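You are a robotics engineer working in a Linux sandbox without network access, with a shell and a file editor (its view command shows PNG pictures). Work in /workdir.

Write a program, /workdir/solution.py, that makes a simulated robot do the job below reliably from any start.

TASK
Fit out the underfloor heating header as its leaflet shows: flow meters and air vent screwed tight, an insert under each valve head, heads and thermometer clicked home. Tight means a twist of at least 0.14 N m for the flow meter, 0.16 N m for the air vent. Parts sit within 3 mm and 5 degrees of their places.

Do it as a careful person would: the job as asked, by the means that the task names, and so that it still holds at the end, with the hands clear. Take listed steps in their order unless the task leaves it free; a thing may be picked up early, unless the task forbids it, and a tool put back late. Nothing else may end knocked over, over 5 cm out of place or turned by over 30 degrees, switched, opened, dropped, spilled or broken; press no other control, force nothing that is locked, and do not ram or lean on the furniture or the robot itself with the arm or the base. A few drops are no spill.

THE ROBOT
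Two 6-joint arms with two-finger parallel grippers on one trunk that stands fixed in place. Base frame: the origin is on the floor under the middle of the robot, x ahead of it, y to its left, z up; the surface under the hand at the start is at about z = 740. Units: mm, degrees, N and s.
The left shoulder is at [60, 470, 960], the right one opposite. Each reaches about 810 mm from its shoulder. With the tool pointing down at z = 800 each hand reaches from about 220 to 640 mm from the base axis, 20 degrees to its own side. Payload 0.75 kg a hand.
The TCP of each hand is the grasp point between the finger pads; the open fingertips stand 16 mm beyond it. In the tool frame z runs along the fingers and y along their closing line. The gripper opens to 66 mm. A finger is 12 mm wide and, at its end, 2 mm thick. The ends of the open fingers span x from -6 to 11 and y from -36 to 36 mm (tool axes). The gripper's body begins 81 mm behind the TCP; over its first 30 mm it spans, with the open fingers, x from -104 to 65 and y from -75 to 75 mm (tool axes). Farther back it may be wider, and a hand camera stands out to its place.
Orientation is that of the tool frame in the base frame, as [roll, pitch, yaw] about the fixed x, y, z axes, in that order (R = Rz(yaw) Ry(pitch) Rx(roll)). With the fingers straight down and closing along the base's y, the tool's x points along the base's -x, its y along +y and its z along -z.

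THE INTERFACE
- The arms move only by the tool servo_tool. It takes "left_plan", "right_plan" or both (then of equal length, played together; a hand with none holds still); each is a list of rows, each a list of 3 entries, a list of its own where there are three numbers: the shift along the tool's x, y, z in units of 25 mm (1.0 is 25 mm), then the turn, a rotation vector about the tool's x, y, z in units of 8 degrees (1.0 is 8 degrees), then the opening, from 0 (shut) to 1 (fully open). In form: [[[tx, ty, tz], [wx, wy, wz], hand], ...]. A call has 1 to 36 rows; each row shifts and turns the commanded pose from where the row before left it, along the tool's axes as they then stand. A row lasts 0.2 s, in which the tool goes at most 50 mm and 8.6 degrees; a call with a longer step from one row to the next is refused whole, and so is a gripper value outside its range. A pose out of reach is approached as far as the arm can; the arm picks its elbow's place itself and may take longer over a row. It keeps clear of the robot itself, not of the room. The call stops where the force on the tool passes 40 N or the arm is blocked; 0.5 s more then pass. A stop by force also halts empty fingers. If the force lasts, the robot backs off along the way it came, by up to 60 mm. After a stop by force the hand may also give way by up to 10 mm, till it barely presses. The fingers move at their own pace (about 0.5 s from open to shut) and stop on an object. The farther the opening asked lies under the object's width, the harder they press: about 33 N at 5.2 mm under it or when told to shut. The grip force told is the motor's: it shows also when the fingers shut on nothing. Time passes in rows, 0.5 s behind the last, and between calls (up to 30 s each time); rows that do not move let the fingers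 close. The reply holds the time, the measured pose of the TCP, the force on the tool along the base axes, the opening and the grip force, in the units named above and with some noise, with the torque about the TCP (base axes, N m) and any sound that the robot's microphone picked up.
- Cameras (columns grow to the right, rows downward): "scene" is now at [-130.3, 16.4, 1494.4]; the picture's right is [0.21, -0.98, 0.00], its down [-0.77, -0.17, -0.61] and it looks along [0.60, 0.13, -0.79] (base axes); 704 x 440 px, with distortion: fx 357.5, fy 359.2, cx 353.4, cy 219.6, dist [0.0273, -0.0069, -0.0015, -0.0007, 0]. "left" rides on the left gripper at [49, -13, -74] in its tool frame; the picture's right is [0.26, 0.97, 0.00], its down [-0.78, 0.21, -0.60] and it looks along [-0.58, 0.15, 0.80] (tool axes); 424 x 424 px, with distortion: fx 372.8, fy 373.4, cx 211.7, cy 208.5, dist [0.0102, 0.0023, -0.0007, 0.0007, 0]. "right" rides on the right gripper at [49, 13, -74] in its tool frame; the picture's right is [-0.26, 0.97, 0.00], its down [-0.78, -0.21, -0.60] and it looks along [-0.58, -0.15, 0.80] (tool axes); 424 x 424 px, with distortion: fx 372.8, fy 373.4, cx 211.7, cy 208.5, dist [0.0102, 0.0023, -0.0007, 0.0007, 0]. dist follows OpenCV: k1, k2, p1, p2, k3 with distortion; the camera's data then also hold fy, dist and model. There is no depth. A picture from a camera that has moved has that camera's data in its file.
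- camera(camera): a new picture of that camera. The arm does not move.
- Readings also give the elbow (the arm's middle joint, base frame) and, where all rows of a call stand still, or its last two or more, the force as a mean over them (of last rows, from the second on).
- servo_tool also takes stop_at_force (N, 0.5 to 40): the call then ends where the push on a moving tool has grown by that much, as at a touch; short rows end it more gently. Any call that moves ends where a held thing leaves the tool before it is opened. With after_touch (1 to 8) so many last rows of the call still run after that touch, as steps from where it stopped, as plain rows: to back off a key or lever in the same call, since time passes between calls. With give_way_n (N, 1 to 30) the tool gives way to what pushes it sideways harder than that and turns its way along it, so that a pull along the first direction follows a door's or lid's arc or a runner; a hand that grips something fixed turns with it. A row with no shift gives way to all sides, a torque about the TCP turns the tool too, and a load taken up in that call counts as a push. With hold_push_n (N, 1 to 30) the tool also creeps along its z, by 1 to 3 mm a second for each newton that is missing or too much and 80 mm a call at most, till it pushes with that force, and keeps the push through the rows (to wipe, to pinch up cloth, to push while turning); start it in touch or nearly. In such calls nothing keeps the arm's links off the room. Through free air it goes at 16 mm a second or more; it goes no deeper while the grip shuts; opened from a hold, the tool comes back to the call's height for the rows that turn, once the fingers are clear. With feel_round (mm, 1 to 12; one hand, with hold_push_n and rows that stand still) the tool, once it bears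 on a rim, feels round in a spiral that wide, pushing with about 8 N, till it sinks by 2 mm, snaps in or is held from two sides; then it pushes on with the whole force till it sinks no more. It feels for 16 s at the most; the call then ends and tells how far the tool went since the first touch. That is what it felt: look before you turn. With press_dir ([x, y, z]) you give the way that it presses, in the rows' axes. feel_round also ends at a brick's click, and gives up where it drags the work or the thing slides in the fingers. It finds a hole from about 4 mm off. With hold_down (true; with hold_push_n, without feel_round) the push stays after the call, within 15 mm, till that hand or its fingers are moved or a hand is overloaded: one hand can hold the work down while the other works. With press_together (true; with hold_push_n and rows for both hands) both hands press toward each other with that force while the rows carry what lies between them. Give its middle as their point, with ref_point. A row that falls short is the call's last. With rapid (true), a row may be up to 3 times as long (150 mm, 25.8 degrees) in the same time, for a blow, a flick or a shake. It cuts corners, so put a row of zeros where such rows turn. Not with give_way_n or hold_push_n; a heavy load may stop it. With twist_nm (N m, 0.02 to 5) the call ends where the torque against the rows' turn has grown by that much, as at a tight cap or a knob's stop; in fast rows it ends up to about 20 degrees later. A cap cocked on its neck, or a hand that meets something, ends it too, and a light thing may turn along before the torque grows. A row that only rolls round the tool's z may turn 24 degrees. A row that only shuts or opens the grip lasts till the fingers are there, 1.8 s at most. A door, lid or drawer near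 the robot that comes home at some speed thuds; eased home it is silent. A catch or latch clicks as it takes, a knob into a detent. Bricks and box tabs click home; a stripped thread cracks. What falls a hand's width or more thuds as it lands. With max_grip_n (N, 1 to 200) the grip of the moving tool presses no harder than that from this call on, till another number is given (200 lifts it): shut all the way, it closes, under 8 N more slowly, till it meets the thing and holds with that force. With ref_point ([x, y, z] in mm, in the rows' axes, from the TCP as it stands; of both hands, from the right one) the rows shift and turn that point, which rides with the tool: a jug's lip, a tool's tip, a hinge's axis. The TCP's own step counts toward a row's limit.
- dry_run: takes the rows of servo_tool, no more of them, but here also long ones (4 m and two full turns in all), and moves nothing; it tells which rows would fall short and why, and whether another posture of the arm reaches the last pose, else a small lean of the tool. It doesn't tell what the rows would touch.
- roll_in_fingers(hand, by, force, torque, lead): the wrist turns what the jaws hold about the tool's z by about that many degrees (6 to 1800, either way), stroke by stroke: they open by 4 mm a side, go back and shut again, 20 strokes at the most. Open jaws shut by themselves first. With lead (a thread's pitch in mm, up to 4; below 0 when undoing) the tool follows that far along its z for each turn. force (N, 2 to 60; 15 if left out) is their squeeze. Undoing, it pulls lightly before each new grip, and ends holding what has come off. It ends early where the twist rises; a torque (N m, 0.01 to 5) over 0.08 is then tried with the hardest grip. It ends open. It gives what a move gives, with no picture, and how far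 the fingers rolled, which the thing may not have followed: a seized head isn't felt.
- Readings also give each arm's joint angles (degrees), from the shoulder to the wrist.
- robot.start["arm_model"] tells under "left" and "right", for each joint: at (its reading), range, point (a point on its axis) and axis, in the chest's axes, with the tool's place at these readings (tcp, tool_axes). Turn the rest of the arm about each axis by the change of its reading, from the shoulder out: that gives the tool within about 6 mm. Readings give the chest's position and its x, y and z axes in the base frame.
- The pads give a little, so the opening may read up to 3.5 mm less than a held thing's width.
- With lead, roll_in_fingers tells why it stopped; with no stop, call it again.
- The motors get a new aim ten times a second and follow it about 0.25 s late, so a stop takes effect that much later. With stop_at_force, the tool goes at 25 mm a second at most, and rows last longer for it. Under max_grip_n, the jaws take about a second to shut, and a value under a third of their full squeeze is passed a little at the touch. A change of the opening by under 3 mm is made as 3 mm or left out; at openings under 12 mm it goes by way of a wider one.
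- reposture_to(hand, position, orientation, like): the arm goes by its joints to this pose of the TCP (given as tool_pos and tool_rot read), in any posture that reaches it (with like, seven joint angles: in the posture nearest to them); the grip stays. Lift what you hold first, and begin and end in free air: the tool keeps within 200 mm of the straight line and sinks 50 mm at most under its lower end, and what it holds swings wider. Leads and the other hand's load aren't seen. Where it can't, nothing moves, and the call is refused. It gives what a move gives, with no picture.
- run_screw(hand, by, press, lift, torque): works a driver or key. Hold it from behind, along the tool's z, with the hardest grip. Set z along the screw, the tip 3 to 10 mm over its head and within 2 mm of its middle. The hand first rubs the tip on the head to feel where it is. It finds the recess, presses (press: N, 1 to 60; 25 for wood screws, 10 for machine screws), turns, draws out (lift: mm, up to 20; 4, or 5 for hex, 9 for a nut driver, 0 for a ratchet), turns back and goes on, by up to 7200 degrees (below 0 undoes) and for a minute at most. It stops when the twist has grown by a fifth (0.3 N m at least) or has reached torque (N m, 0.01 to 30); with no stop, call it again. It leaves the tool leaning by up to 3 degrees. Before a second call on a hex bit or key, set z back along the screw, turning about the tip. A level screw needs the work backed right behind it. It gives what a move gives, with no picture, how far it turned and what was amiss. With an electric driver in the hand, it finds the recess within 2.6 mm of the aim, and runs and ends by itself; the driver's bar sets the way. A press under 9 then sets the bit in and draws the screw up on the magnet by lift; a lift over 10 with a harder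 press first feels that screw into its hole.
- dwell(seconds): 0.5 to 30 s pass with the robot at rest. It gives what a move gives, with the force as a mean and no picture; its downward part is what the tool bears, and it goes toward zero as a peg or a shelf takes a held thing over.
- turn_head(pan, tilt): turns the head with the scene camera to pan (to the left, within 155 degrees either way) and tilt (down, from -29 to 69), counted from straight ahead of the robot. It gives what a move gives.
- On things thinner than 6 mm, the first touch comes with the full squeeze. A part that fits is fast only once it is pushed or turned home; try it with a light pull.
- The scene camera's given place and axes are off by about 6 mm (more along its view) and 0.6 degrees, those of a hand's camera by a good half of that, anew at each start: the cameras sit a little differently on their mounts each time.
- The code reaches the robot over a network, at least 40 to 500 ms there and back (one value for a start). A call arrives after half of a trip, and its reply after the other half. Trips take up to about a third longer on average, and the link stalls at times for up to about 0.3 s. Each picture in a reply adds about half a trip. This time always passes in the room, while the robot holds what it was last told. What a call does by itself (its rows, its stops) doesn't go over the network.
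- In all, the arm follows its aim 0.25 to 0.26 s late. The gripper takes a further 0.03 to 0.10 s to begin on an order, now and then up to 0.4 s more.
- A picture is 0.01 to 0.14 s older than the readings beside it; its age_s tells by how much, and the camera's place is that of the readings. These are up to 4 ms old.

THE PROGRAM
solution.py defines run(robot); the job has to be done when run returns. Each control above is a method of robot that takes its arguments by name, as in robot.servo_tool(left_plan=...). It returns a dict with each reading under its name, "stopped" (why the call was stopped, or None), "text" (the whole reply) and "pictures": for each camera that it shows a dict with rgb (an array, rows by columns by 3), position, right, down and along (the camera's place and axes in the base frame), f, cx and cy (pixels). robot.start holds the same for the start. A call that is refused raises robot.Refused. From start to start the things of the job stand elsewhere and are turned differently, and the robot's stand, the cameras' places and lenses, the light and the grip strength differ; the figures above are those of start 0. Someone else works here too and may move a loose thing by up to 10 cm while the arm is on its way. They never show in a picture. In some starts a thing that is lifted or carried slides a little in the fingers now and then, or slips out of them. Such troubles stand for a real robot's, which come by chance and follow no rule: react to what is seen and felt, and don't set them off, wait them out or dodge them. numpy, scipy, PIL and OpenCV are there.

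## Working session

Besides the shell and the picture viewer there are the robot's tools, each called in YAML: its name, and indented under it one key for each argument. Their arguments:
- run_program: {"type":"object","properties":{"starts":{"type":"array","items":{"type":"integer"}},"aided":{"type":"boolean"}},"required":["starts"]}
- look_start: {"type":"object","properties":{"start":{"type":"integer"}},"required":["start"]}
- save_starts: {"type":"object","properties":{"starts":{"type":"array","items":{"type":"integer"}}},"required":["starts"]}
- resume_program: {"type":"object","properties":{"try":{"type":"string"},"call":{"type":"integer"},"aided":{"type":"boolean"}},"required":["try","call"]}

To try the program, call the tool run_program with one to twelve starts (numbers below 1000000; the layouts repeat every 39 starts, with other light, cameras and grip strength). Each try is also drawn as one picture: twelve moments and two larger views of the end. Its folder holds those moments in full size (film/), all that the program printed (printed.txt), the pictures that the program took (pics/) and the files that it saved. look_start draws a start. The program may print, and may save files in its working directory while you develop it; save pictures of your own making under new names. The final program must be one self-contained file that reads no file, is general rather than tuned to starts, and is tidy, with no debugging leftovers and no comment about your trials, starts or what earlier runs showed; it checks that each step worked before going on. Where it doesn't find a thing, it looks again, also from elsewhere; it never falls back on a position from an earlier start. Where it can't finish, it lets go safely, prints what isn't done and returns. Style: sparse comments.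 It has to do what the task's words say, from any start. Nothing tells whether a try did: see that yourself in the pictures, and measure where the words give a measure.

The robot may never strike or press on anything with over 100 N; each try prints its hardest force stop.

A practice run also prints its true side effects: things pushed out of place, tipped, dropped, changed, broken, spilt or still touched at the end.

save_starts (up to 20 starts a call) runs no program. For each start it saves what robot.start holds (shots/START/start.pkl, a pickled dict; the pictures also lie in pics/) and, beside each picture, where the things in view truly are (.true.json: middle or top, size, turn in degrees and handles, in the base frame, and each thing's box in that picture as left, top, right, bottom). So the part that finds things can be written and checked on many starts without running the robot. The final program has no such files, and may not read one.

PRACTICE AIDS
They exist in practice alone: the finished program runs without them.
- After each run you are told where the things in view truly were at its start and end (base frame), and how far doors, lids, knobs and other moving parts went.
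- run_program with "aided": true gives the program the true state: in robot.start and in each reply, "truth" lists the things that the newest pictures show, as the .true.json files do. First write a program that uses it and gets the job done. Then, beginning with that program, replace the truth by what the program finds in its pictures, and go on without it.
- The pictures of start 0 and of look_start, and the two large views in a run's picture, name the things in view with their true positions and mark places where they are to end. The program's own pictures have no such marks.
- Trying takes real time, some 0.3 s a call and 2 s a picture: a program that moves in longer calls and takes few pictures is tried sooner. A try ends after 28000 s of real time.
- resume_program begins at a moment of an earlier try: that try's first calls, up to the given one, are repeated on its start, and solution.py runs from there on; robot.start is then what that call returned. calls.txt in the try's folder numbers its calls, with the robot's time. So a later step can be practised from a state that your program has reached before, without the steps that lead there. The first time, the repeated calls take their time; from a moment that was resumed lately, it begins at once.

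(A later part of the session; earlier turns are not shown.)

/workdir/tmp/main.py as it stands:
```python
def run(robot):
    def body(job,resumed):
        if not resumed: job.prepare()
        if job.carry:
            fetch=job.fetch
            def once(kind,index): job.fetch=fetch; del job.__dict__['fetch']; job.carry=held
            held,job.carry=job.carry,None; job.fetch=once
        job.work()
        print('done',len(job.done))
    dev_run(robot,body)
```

View /workdir/tmp/a.png

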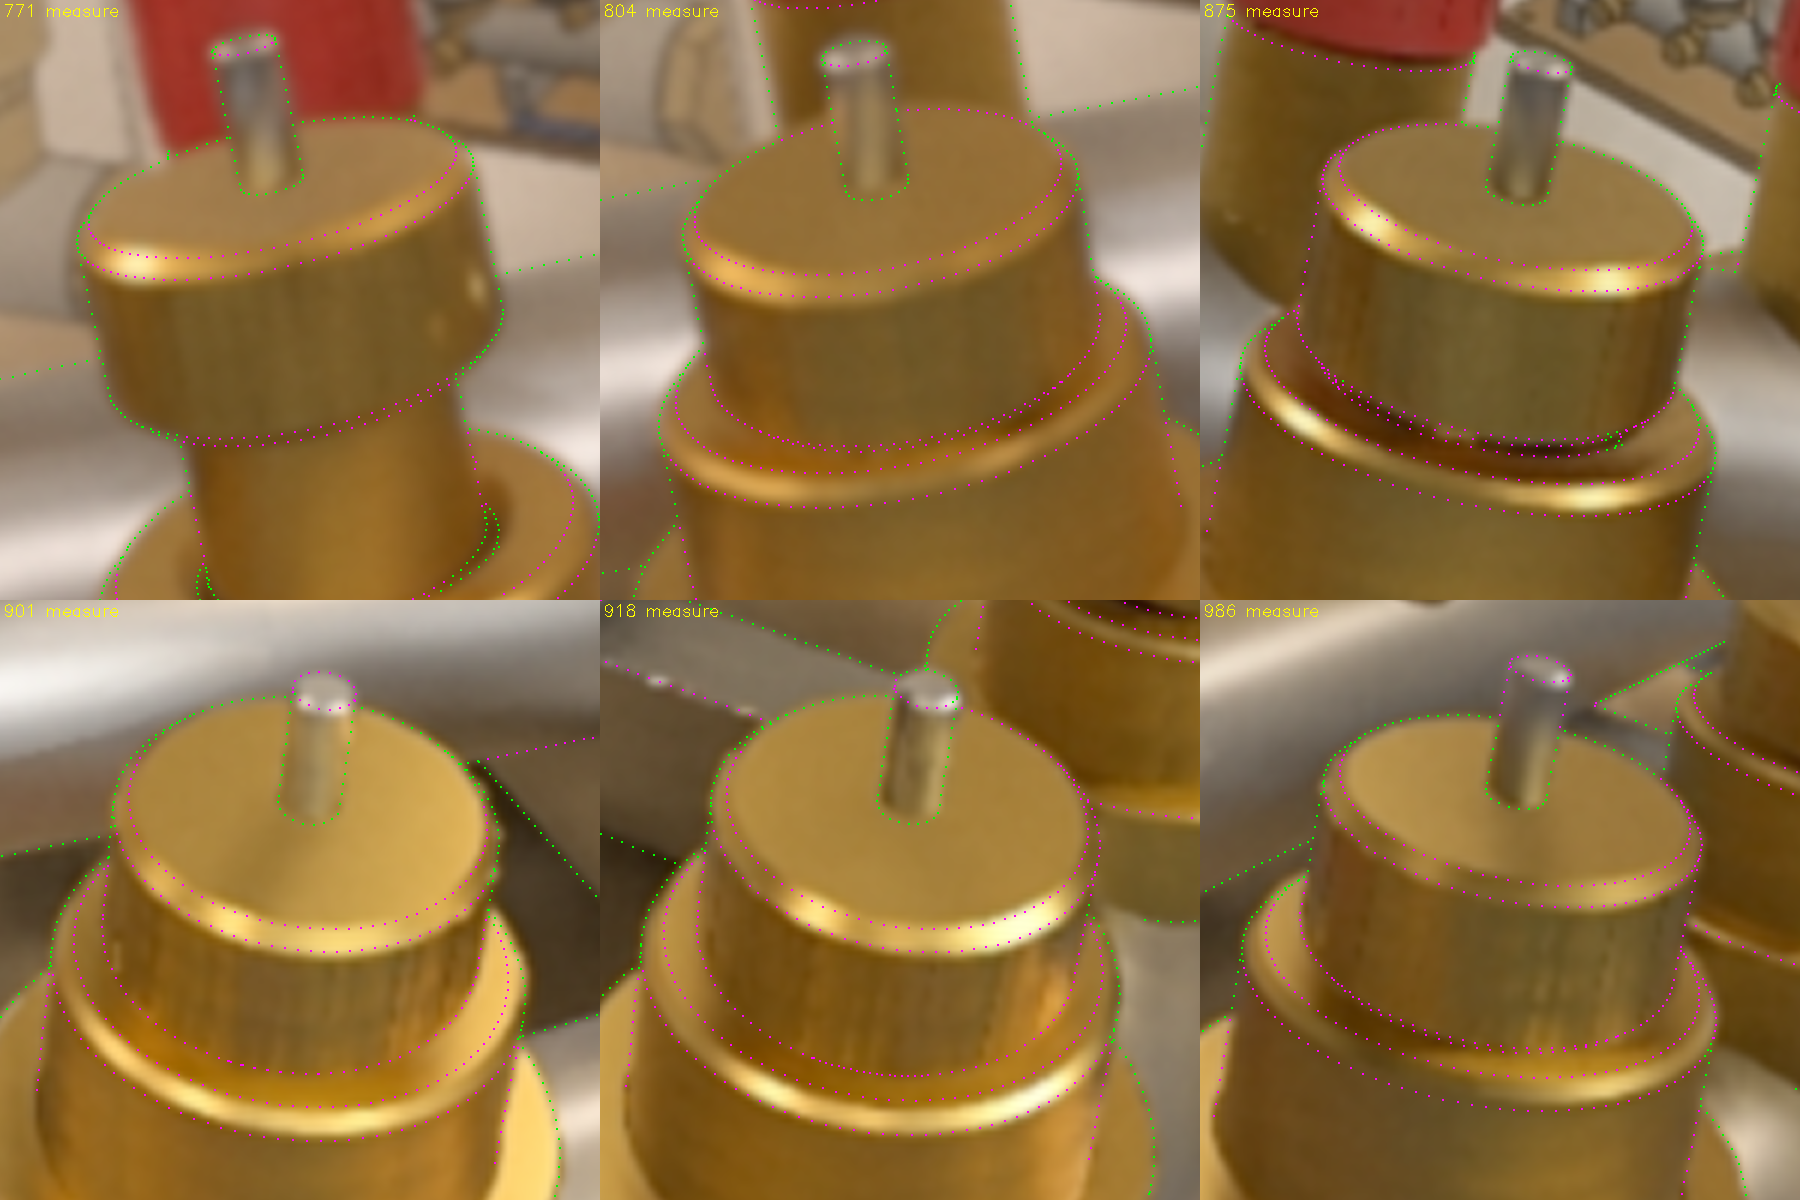

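```bash
cd /workdir && wc -l src/*.py tmp/dev.py tmp/main.py && cat src/e_arm.py
```

```text
   180 src/a_geom.py
   166 src/b_solids.py
   122 src/c_things.py
   187 src/d_sight.py
   314 src/e_arm.py
   110 src/f_calib.py
   161 src/g_find.py
   220 src/h_plan.py
   168 src/i_site.py
   171 src/j_carry.py
   266 src/k_job.py
    58 tmp/dev.py
    10 tmp/main.py
  2133 total
# ---------------------------------------------------------------- the arms

OPEN = 66.0
BACK = pose(None, [0, 0, -45])
PER_ROW = np.array([3.0, 2.5, 3.0, 5.0, 4.0, 6.0])
REVERSAL = np.array([0.03, 0.08, 0.06, 0.2, 0.1, 0.2])
FLIP_COST = np.array([0.4, 2.0, 0.7, 0.3, 0.5, 0.1])
STIFFNESS = np.array([2.0, 4.4, 5.1, 0.9, 1.6, 0.21])  # N m for each degree that a joint lags


def lattice(corners, step):
    """Points on the faces of a six-sided block; its corners are given in the order of itertools.product."""
    c = np.reshape(corners, (2, 2, 2, 3)).astype(float)
    counts = [int(np.ceil(norm(np.diff(c, axis=k), axis=-1).max() / step)) + 1 for k in range(3)]
    f = grid(*(np.linspace(0, 1, n) for n in counts))
    f = f[np.isin(f, (0, 1)).any(1)]
    w = np.stack([1 - f, f], -1)
    return np.einsum("ni,nj,nk,ijkc->nc", w[:, 0], w[:, 1], w[:, 2], c)


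@functools.lru_cache(None)
def hull(opening, side):
    """Points on the hand, and the room that each of them needs."""
    def block(xs, ys, zs, step=20):
        return lattice(list(itertools.product(xs, ys, zs)), step)

    def prism(corners, ys, step):
        return lattice([(x, y, z) for x, z in corners for y in ys], step)

    tip = lattice(fingers(opening, -14)[0].corners, 6.5)
    root = fingers(opening)[0].corners[4:]
    finger = np.vstack([lattice(np.vstack([fingers(opening, -20)[0].corners[4:], root]), 13),
                        block((-27, 27), opening / 2 + np.array([4, 27]), (-62, -42), 18)])
    body = np.vstack([block((-28, 24), (-75, 75), (-100, -70), 26), block((-38, 38), (-36, 36), (-235, -130), 36),
                      prism([(46, -76), (56, -68), (53, -89), (63, -79)], -15 * side + np.array([-11, 11]), 12),
                      prism([(-58, -117), (-98, -99), (-67, -138), (-109, -119)], (-23, 23), 23)])
    parts = [(tip, 0.0), (tip * [1, -1, 1], 0.0), (finger, 2.0), (finger * [1, -1, 1], 2.0), (body, 4.0)]
    return np.vstack([p for p, _ in parts]), np.concatenate([np.full(len(p), m) for p, m in parts])


class Slack:
    """Learns how far friction and weight leave each joint behind its command, for either way of moving.

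    The last term is the drift of the command since it was last known."""

    def __init__(self):
        self.x = np.array([[0, 0, 0.13, 0, 0], [0, -1.6, 0.5, 0.75, 0], [-0.3, 0, 0.1, 0.3, 0],
                           [0, -0.3, 0.2, 0, 0], [0.05, -0.45, 0.22, 0, 0], [0, 0, 0.15, 0, 0]])
        self.P = np.tile(np.diag(np.square([0.1, 0.2, 0.08, 0.15, 0.1])), (6, 1, 1))

    @staticmethod
    def terms(load, way):
        return np.stack([np.ones_like(load), load, way, way * np.abs(load), np.ones_like(load)], -1)

    def lag(self, load, way):
        return np.sum(self.terms(load, way) * self.x, -1)

    def doubt(self, amount):
        self.P[:, 4, 4] += np.square(amount)

    def reset(self, amount):
        self.x[:, 4] = self.P[:, 4] = self.P[:, :, 4] = 0
        self.doubt(amount)

    def learn(self, load, way, lag, noise):
        a = self.terms(load, way)
        Pa = np.einsum("jkl,jl->jk", self.P, a)
        miss = lag - self.lag(load, way)
        spread = np.maximum(np.sum(a * Pa, 1), np.square(miss / 2))
        Pa[:, 4] += spread - np.sum(a * Pa, 1)
        self.P[:, 4, 4] += spread - np.einsum("jk,jkl,jl->j", a, self.P, a)
        gain = Pa / (spread + noise ** 2)[:, None]
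        self.x += gain * miss[:, None]
        self.P -= gain[:, :, None] * Pa[:, None]


class Arm:
    """Poses and joint angles are the true ones: the readings plus the calibrated offsets."""

    def __init__(self, robot, name):
        self.robot, self.name, self.side = robot, name, 1 if name == "left" else -1
        self.chain = Chain(robot.start["arm_model"][name], robot.start["chest position"])
        self.offset, self.slack, self.way, self.lead = np.zeros(6), Slack(), np.zeros(6), np.zeros(6)
        self.take(robot.start)
        self.command, self.synced, self.goal = self.read, False, self.q
        self.given_mount = self.mount = inv(self.read) @ camera_pose(robot.start["pictures"][name])
        self.first_view = View(robot.start["pictures"][name], self.mount)
        self.opening, self.force, self.heard = OPEN, 200, ""

    def take(self, reply):
        self.reply = reply
        turned = Rotation.from_euler("xyz", reply[self.name + "_tool_rot"], degrees=True).as_matrix()
        self.read = pose(turned, reply[self.name + "_tool_pos"])
        self.width = reply[self.name + "_grip_width"]
        rough = np.array(reply[self.name + "_joint angles"])[JOINTS]
        fine = self.chain.inverse(self.read)
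        self.angles = fine if np.all(np.abs(fine - rough) < 2) else rough

    @property
    def q(self):
        return self.angles + self.offset

    @property
    def T(self):
        return self.chain.forward(self.q)

    def solve(self, T):
        return self.chain.inverse(T)

    def ease(self, q):
        """Degrees to the nearest joint limit, stretched elbow or straight wrist."""
        q = q - self.offset
        low, high = np.maximum(self.chain.limits[:, 0] + 4, [-110, -60, 24, -170, 12, -170]), self.chain.limits[:, 1] - 5
        return np.nan_to_num(np.minimum(q - low, high - q).min(-1), nan=-99.0)

    def look(self):
        picture = self.robot.camera(camera=self.name)["pictures"][self.name]
        angles = self.chain.inverse(camera_pose(picture) @ inv(self.given_mount))
        if 0.03 < np.abs(angles - self.angles).max() < 5:
            self.angles = angles
        T = self.T
        view = View(picture, T @ self.mount, [Body(fingers(self.width, -62, 0.5), T)])
        dbg_set(view, call=self.robot.n, name=self.name)
        return view

    def send(self, aims, **options):
        """Plays commanded poses, one a row. Returns whether they were all played."""
        rows, last = [], self.command
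        for aim in aims:
            x = twist_of(inv(last) @ aim)
            n = int(max(norm(x[:3]) / 48, norm(x[3:]) / 8.4)) + 1
            for T in blend(last, aim, np.arange(1, n + 1) / n):
                x, last = twist_of(inv(last) @ T), T
                rows.append([(x[:3] / 25).tolist(), (x[3:] / 8).tolist(), self.opening / OPEN])
        for k in range(0, len(rows), 36):
            self.take(self.robot.servo_tool(**{self.name + "_plan": rows[k:k + 36]}, max_grip_n=self.force, **options))
            self.heard += str(self.reply.get("heard"))
            if self.reply["stopped"] or "out of reach" in self.reply["text"]:
                self.command, self.way, self.goal, self.lead = self.read, np.zeros(6), self.q, np.zeros(6)
                self.synced = False
                self.slack.reset(0.3)
                return False
        self.command = last
        return True

    def sync(self):
        """Makes the command known again; in free air only."""
        if not self.synced or np.abs(self.slack.x[:, 4] * [2, 1, 1, 0.4, 1, 0.4]).max() > 0.6:
            self.slack.reset(0.1)
            T = self.chain.forward(self.angles + self.slack.lag(self.chain.load(self.q), np.zeros(6)))
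            rot = Rotation.from_matrix(T[:3, :3]).as_euler("xyz", degrees=True)
            with contextlib.suppress(self.robot.Refused):
                self.take(self.robot.reposture_to(hand=self.name, position=T[:3, 3].tolist(), orientation=rot.tolist(),
                                                  like=self.reply[self.name + "_joint angles"]))
                self.command, self.synced, self.way = T, True, np.zeros(6)

    def play(self, Q, free=True, push=0.0, rest=0, **options):
        """Follows joint angles, one set a row, with the command led by the joints' slack.

        In touch (not `free`) the path goes on from the last one's end, wherever the hand has got to,
        and the command may lead further, so as to push down with `push` newtons."""
        Q, before = np.vstack([self.q if free else self.goal, Q]), self.angles
        ways, way, turned = [], self.way, Q[0]
        for q in Q[1:]:
            moves = (np.abs(q - turned) > REVERSAL) | ((q - turned) * way > 0)
            way, turned = np.where(moves, np.sign(q - turned), way), np.where(moves, q, turned)
            ways.append(way)
        ways = np.array(ways[:1] + ways)
        lead = -push * np.degrees(self.chain.jacobian(Q[-1])[2]) / 1000 / STIFFNESS
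        aims = Q - self.offset + self.slack.lag(self.chain.load(Q), ways) + np.linspace(self.lead, lead, len(Q))
        moved = np.abs(np.diff(Q, axis=0)).sum(0)
        if free and self.synced:
            aims = np.where(moved < 0.01, np.nan_to_num(self.chain.inverse(self.command) - aims[-1]) + aims, aims)
        aims = np.vstack([aims[int(np.array_equal(ways[0], self.way)):]] + [aims[-1]] * rest)
        done = self.send(self.chain.forward(aims), **options)
        if done:
            self.goal, self.way, self.lead = Q[-1], way, lead
            if free:
                self.slack.doubt(0.1 + 0.015 * np.sqrt(moved.max()))
                slid = (moved > 0.01) & (((self.angles - before) * way > 0.05) | (moved > 1) | ((Q[-1] - self.q) * way > 0.05))
                self.slack.learn(self.chain.load(self.q), way, aims[-1] - self.angles, np.where(slid, 0.05, 99.0))
        return done

    def relax(self):
        """Takes back any push, so that the hand stays where it is when it lets go."""
        self.goal, self.way, self.lead = self.q, np.zeros(6), np.zeros(6)
        T = self.chain.forward(self.angles + self.slack.lag(self.chain.load(self.q), self.way))
        self.send(blend(self.command, T, [0.5, 1]))

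    def torque(self, point):
        """The twist on the hand about the upright through a point."""
        force, torque = (np.array(self.reply[self.name + key]) for key in ("_ft_force", "_wrist_torque"))
        return (torque + np.cross(self.T[:3, 3] - point, force) / 1000)[2]

    def joint_line(self, a, b, pace=1.0):
        n = int(np.abs((b - a) / PER_ROW).max() / pace) + 1
        return a + np.arange(1, n + 1)[:, None] / n * (b - a)

    def move(self, T, step=6.0, free=True, rows=1, **options):
        """Goes straight to a pose, `step` mm a row."""
        start = self.T if free else self.chain.forward(self.goal)
        x = twist_of(inv(start) @ T)
        n = int(max(norm(x[:3]), 3 * norm(x[3:])) / step) + rows
        Q = self.solve(blend(start, T, np.arange(1, n + 1) / n))
        if self.ease(Q).min() < -9:
            raise Trouble("a straight move leaves the arm's reach")
        return self.play(Q, free, **options)

    def error(self, T):
        return np.r_[T[:3, 3] - self.T[:3, 3], turn_of(T[:3, :3] @ self.T[:3, :3].T)]

    def nudge(self, T, point, weight):
        """A small correction of a point of the tool, in which as few joints as possible reverse."""
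        arm, e, J = self.T[:3, :3] @ point, self.error(T), self.chain.jacobian(self.q)
        e[:3] += np.cross(np.radians(e[3:]), arm)
        J[:3] += np.cross(np.radians(J[3:].T), arm).T
        A, b, way = np.vstack([J * weight[:, None], 0.15 * np.eye(6)]), np.r_[e * weight, np.zeros(6)], np.where(self.way < 0, -1, 1)
        options = []
        for flips in [(), *itertools.combinations((0, 2, 3, 4, 5), 1), *itertools.combinations((0, 2, 3, 4, 5), 2)]:
            sign = np.where(np.isin(range(6), flips), -way, way)
            step, miss = nnls(A * sign, b)
            options.append((miss ** 2 + sum(FLIP_COST[j] ** 2 for j in flips), tuple(step * sign)))
        return self.play([self.q + min(options)[1]])

    def home(self):
        return self.solve(pose(np.diag([-1.0, 1, -1]), [300, 400 * self.side, 1020]))

    def hand(self, opening, force=200):
        self.opening, self.force = float(np.clip(opening, 0, OPEN)), force
        self.send([self.command])

    def room(self, T, bodies, opening=None, load=None, cap=30.0):
        """The least room round the hand, and round points that it carries, at each pose."""
        points, need = hull(round(self.width if opening is None else opening), self.side)
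        if load is not None:
            points, need = np.vstack([points, load]), np.r_[need, np.zeros(len(load))]
        poses = T.reshape(-1, 4, 4)
        chunks = np.array_split(poses, len(poses) // 300 + 1)
        return np.concatenate([(gaps(apply(c, points), bodies, cap + 7) - need).min(-1) for c in chunks]).reshape(T.shape[:-2])

    def back_off(self, bodies):
        """Lets go and draws the hand out from between things."""
        if self.room(self.T, bodies) < 20:
            self.relax()
            self.hand(max(self.width + 6, self.opening), 20)
            with contextlib.suppress(Trouble):
                self.move(self.T @ BACK, 4)

    def travel(self, q, bodies, load=None, pace=1.0):
        """Goes by the joints, with the shoulder raised on the way as far as obstacles ask."""
        self.sync()
        lift, best = np.array([0, 1.0, 0, 0, 0, 0]), None
        ends = self.room(self.chain.forward(np.array([self.q, q])), bodies, load=load)
        for a, b in sorted(itertools.product((0, 5, 11, 20, 32), repeat=2), key=sum):
            stops = [self.q, self.q - a * lift, q - b * lift, q]
            Q = np.vstack([self.joint_line(u, v, pace) for u, v in zip(stops, stops[1:]) if norm(u - v) > 1e-6] or [q[None]])
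            T = self.chain.forward(Q)
            way = np.cumsum(norm(np.diff(T[:, :3, 3], axis=0, prepend=self.T[None, :3, 3]), axis=1))
            need = np.minimum(25, np.minimum(ends[0] - 2 + way / 6, ends[1] - 2 + (way[-1] - way) / 6))
            spare = (self.room(T, bodies, load=load) - need).min()
            if best is None or spare > best[0]:
                best = spare, Q
            if spare >= 0:
                break
        if best[0] < -20:
            raise Trouble("no free way for the arm")
        if not self.play(best[1], rest=1):
            raise Trouble("the arm was stopped on its way")


class Press:
    """Sinks a point of the tool along the upright through its place at pose T, and keeps it from drifting aside."""

    def __init__(self, arm, T, point):
        self.arm, self.T, self.point = arm, T, point
        self.bias, self.low, self.force = np.zeros(6), np.inf, 0.0
        arm.heard = ""

    @property
    def off(self):
        return apply(self.arm.T, self.point) - apply(self.T, self.point)

    @property
    def clicked(self):
        return "snap" in self.arm.heard or "click" in self.arm.heard

    def step(self):
        """Returns whether the push may go on."""
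        error = np.r_[-self.off[:2], 0, self.arm.error(self.T)[3:]]
        self.bias = np.clip(self.bias + 0.5 * np.sign(error) * np.maximum(np.abs(error) - 0.5, 0), -5, 5)
        self.low, R = min(self.low, self.off[2] - 2.5), turn(self.bias[3:]) @ self.T[:3, :3]
        goal = pose(R, apply(self.T, self.point) + self.bias[:3] + self.low * EZ - R @ self.point)
        done = self.arm.move(goal, 1.5, False, 2, push=self.force, rest=1)
        felt = self.arm.reply[self.arm.name + "_ft_force"]
        dbg('     F', self.force, 'off', self.off, self.arm.error(self.T)[3:], 'bias', self.bias[:3], felt, self.arm.width)
        return done and felt[2] < 33

    def sink(self, height, most):
        """Pushes harder whenever it stalls, up to `most` newtons. Returns whether it clicked or got down so far."""
        for _ in range(45):
            before = self.off[2]
            if before < height or self.clicked or self.force > most or not self.step():
                break
            if before - self.off[2] < 0.6:
                self.force += 2.5
        return self.off[2] < height or self.clicked

    def settle(self):
        """Pushes a little harder, until it sinks no more."""
        for k in range(5):
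            before = self.off[2]
            self.force += 2.5
            if not self.step() or k and before - self.off[2] < 0.2:
                break
```

```bash
cd /workdir && cat src/k_job.py
```

```text
# ---------------------------------------------------------------- the job

class Job:
    def __init__(self, robot):
        self.site, self.carry, self.onward = Site(robot), None, None
        self.done, self.clicked = set(), set()

    def prepare(self):
        self.site.find_header()
        self.site.calibrate()
        self.site.search()

    def order(self, kind):
        """The ports in an order in which no fitted part stands in the way of the next."""
        site, grips = self.site, grips_of(kind)
        arm = site.arms[kind not in (METER, INSERT)]
        ports = list(range(len(kind.places)))[::-arm.side]
        G, bodies = grips.G[grips.fit][::5], site.obstacles()
        first = next((i for i in ports if seat_costs(arm, kind, site.seat(kind, i), G, bodies).min() < 3), ports[-1])
        return sorted(ports, key=lambda i: abs(i - first))

    def choose(self, kind):
        """Brings a hand before the part that is best to take, and makes sure of where that lies."""
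        site, searches, looked = self.site, 0, None
        for _ in range(12):
            pick, direct = plan_pick([p for p in site.loose if p.kind is kind], self.onward, site.obstacles)
            if pick is None:
                if searches == 2:
                    break
                searches += 1
                site.search()
                continue
            dbg(' pick', pick.arm.name, pick.part.middle, 'slant', pick.slant, 'cost', pick.cost, pick.onward, 'open', pick.opening - pick.width, direct, pick.ready)
            arm, part = pick.arm, pick.part
            if pick.ready and looked in part.views:
                return pick
            site.go(arm, arm.solve(pick.T @ BACK))
            arm.hand(OPEN)
            looked = arm.look()
            site.update([looked])
            if part not in site.loose:
                site.search(part.middle)
            elif looked not in part.views:
                part.tries += 1
        raise Trouble("no %s is found that can be taken" % kind.name)

    def fetch(self, kind, index):
        """Ends with a part in a grip that suits the port."""
        site, seat = self.site, self.site.seat(kind, index)
        self.onward = {arm: onward_costs(arm, kind, seat, site.obstacles()) for arm in site.arms}
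        least = min(cost.min() for cost in self.onward.values())
        for _ in range(8):
            pick = self.choose(kind)
            if not approach(site, pick):
                pick.part.tries += 1
                continue
            self.carry = Carry(site, pick)
            site.loose.remove(pick.part)
            self.carry.lift()
            cost = self.carry.seat_turn(seat)[1]
            dbg('  seat cost', cost, least)
            if pick.width == kind.grips[0][1] and cost < least + 4 + pick.part.moves:
                return
            self.lay_down()
        raise Trouble("no good grip on the %s" % kind.name)

    def lay_down(self):
        carry = self.carry
        carry.lay_down(self.onward)
        self.carry = None
        self.site.loose.append(carry.part)
        self.site.update([carry.arm.look()])

    def measure(self, view, key):
        """Finds a part in its port. Returns how far it stands above its place, and its seat as this view shows it."""
        site, (kind, index) = self.site, key
        part = site.fitted[key]
        header = Body(HEADER, site.header_in(view, kind.places[index], []))
        others = [header] + [b for b in site.bodies(part) if b is not site.header]
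        seat = header.T @ inv(site.header.T) @ site.seat(kind, index)
        poses = shifted(pose(swing_to(part.axis, EZ) @ part.T[:3, :3], seat[:3, 3]), grid([0], [0], np.arange(-3, 20, 0.5)))
        seen = Part(kind, poses[12])
        agreement = acquire(view, seen, poses, others, 2.0, spread=(0.7, 0.7, 3, 3, 3, 0.01), pivot=seat)[0]
        if kind is THERMOMETER:
            read_dial(seen, [Evidence(view, others)], others)
        snap('measure', [view], [seen, header], others[1:])
        dbg('   stands', agreement, seen.foot - seat[:3, 3], 'tilt', angle(seen.axis, seat[:3, 2]), 'spin', bearing((inv(seat) @ seen.T)[:3, 0]))
        if agreement < 0.3:
            raise Trouble("the %s is not seen in its port" % kind.name)
        part.T = rigid(site.header.T @ inv(header.T) @ seen.T)
        return seen.foot[2] - seat[2, 3], seat

    def misfit(self, key):
        """A fitted part's height over its place, its tilt and its turn, as last seen."""
        T = inv(self.site.seat(*key)) @ self.site.fitted[key].T
        return T[2, 3], angle(T[:3, 2], EZ), bearing(T[:3, 0]) * (key[0] is THERMOMETER)

    def stand_by(self, key):
        """Brings an open hand before a part that is to be turned. Returns the arm, its grip and the ends of its swing."""
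        site, kind = self.site, key[0]
        arm, G, ends = plan_strokes(site.arms, Part(kind, site.seat(*key)), site.obstacles(site.fitted[key]))
        dbg('  strokes', arm.name, ends[0] - ends[1], 'slant', angle(G[:3, 2], -EZ), G[2, 3])
        site.go(arm, arm.solve(spun(pose(None, site.fitted[key].foot), ends[0]) @ G @ BACK))
        arm.hand(kind.grips[0][1] + 10, 25)
        return arm, G, ends

    def stroke(self, arm, swing, force, push=0.0):
        """Grips, swings through these poses and opens again. Returns the twist that was felt at the end."""
        opening = arm.opening
        arm.hand(0, force)
        if arm.width < opening - 16:
            arm.hand(opening)
            raise Trouble("the fingers have shut on nothing")
        arm.play(arm.solve(swing[1:]), free=False, push=push, rest=1)
        torque = arm.torque(swing[-1, :3, 3])
        dbg('    stroke', arm.width, round(torque, 2), arm.reply[arm.name + '_ft_force'], arm.error(swing[-1]))
        if push:
            arm.relax()
        arm.hand(opening, force)
        return torque

    def screw(self, key):
        """Turns a part clockwise, stroke by stroke, until it is down and the fingers slip on it."""
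        arm, G, (start, end) = self.stand_by(key)
        spins, count = np.linspace(start, end, int((start - end) / 6) + 3), int(np.ceil(240 / (start - end)))
        heights, twists = [], []
        for _ in range(14):
            height, seat = self.measure(arm.look(), key)
            heights.append(height)
            stalled = len(heights) > 1 and heights[-2] - height < 0.25
            if stalled and height < 0.8:
                rise = twists[-1] - min(twists)
                dbg('  rise', rise, twists)
                if rise > 0.16 or len(heights) > 2 and heights[-3] - height < 0.25:
                    arm.move(arm.T @ BACK)
                    return
            swing = spun(pose(None, seat[:3, 3] + np.clip(height - 0.6, 0, 9) * EZ), spins) @ G
            arm.move(swing[0], 4)
            felt = []
            for _ in range(count):
                felt.append(self.stroke(arm, swing, 30 if stalled else 25, 6 * (stalled and height > 1)))
                arm.play(arm.solve(swing[-2::-1]), rest=1)
            twists.append(np.mean(felt))
        raise Trouble("the %s does not screw down" % key[0].name)

    def align(self, key):
        """Turns the thermometer in its pocket until the triangle is at the front."""
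        arm, G, (start, end) = self.stand_by(key)
        for _ in range(10 + int(180 / (start - end))):
            height, seat = self.measure(arm.look(), key)
            spin = np.clip(self.misfit(key)[2], end - start, start - end)
            if abs(spin) < 1.5:
                break
            first = np.clip(bearing((arm.T @ inv(G))[:3, 0] @ about(EZ, start)) + start, end + max(spin, 0), start + min(spin, 0))
            grip = pose(None, seat[:3, 3] + height * EZ)
            arm.move(spun(grip, first + 2 * np.sign(spin)) @ G @ pose(None, [0, 0, -8]), 4)
            arm.move(spun(grip, first) @ G, 2)
            self.stroke(arm, spun(grip, np.linspace(first, first - spin, int(abs(spin) / 5) + 4)) @ G, 12)
        arm.move(arm.T @ BACK)

    def press(self, key):
        """Presses a part home with the fingertips on its top."""
        site, (kind, index) = self.site, key
        part, tried = site.fitted[key], []
        for most in (27.5, 30, 32.5):
            arm, T, V = plan_press(site.arms, kind, site.seat(kind, index), site.obstacles(part), tried)
            dbg('  press', arm.name, 'slant', angle(T[:3, 2], -EZ))
            tried.append(T[:3, 2])
            site.go(arm, arm.solve(V))
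            arm.hand(OPEN)
            height, seat = self.measure(arm.look(), key)
            T = seat @ inv(site.seat(kind, index)) @ T
            arm.move(shifted(V, max(T[2, 3] - V[2, 3] + height + 30, 0) * EZ))
            arm.hand(kind.face[1], 20)
            arm.move(shifted(T, (height + 20) * EZ), 5)
            arm.move(shifted(T, (height + 7) * EZ), 3)
            press = Press(arm, T, FINGERTIP)
            if press.sink(1.2 if kind is INSERT or key in self.clicked else -3, most):
                press.settle()
            if press.clicked:
                self.clicked.add(key)
            arm.relax()
            arm.move(shifted(arm.T, 18 * EZ), 3)
            arm.hand(OPEN)
            arm.move(arm.T @ pose(None, [0, 0, -15]))
            arm.move(V)
            self.measure(arm.look(), key)
            if self.home(key, len(tried)):
                return
        raise Trouble("the %s does not go home" % kind.name)

    def home(self, key, presses=0):
        height, tilt, _ = self.misfit(key)
        if key in self.clicked:
            return height < 1.2 + 0.3 * presses and tilt < 2 + 0.6 * presses
        return height < 0.8 and tilt < 3 and (key[0] is INSERT or presses > 1)

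    def fit(self, key):
        site, (kind, index) = self.site, key
        if key not in site.fitted:
            self.fetch(kind, index)
            dbg_point(self, 'held')
            carry = self.carry
            if carry.fit(index):
                self.clicked.add(key)
            carry.release()
            site.fitted[key], self.carry = carry.part, None
            self.measure(carry.arm.look(), key)
            dbg_point(self, 'placed')
        if kind.thread:
            return self.screw(key)
        if abs(self.misfit(key)[2]) > 2:
            self.align(key)
        if not self.home(key):
            self.press(key)
        if abs(self.misfit(key)[2]) > 3:
            raise Trouble("the %s is turned out of true" % kind.name)

    def in_port(self, key):
        """Looks into a port, from a second side if need be, whether the part is there."""
        site, seat = self.site, self.site.seat(*key)
        site.fitted[key] = Part(key[0], seat)
        for _ in range(2):
            for view in site.survey(apply(seat, (key[0].length + 6) * EZ[None]), site.arms, 1, (150, 210)):
                with contextlib.suppress(Trouble):
                    return self.measure(view, key)
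        del site.fitted[key]

    def recover(self, key):
        """Frees the hands after a step has failed, and finds out where the part is."""
        site, carry = self.site, self.carry
        if carry and carry.holds():
            carry.arm.relax()
            carry.arm.move(shifted(carry.arm.T, 30 * EZ))
            return self.lay_down()
        self.carry, places = None, [carry.arm.T[:3, 3], carry.part.middle] if carry else [site.seat(*key)[:3, 3]]
        for arm in site.arms:
            arm.back_off(site.obstacles())
        if not (carry or key in site.fitted) or norm(places[0][:2] - site.seat(*key)[:2, 3]) < 70 and self.in_port(key):
            return
        known = site.count(key[0])
        for near in places + [None]:
            if site.count(key[0]) <= known:
                site.search(near)

    def attempt(self, key):
        for tries in range(5):
            try:
                dbg('==', key[0].name, key[1])
                dbg_point(self, 'begin')
                if tries or self.carry:
                    self.recover(key)
                self.fit(key)
                return self.done.add(key)
            except (Trouble, self.site.robot.Refused) as trouble:
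                print("%s %d: %s" % (key[0].name, key[1] + 1, trouble))
                dbg('TROUBLE', trouble)
        with contextlib.suppress(Trouble):
            self.recover(key)

    def work(self):
        for kind in KINDS:
            for index in self.order(kind):
                if (kind, index) not in self.done and (kind is not HEAD or (INSERT, index) in self.done):
                    self.attempt((kind, index))
        self.site.park()
```

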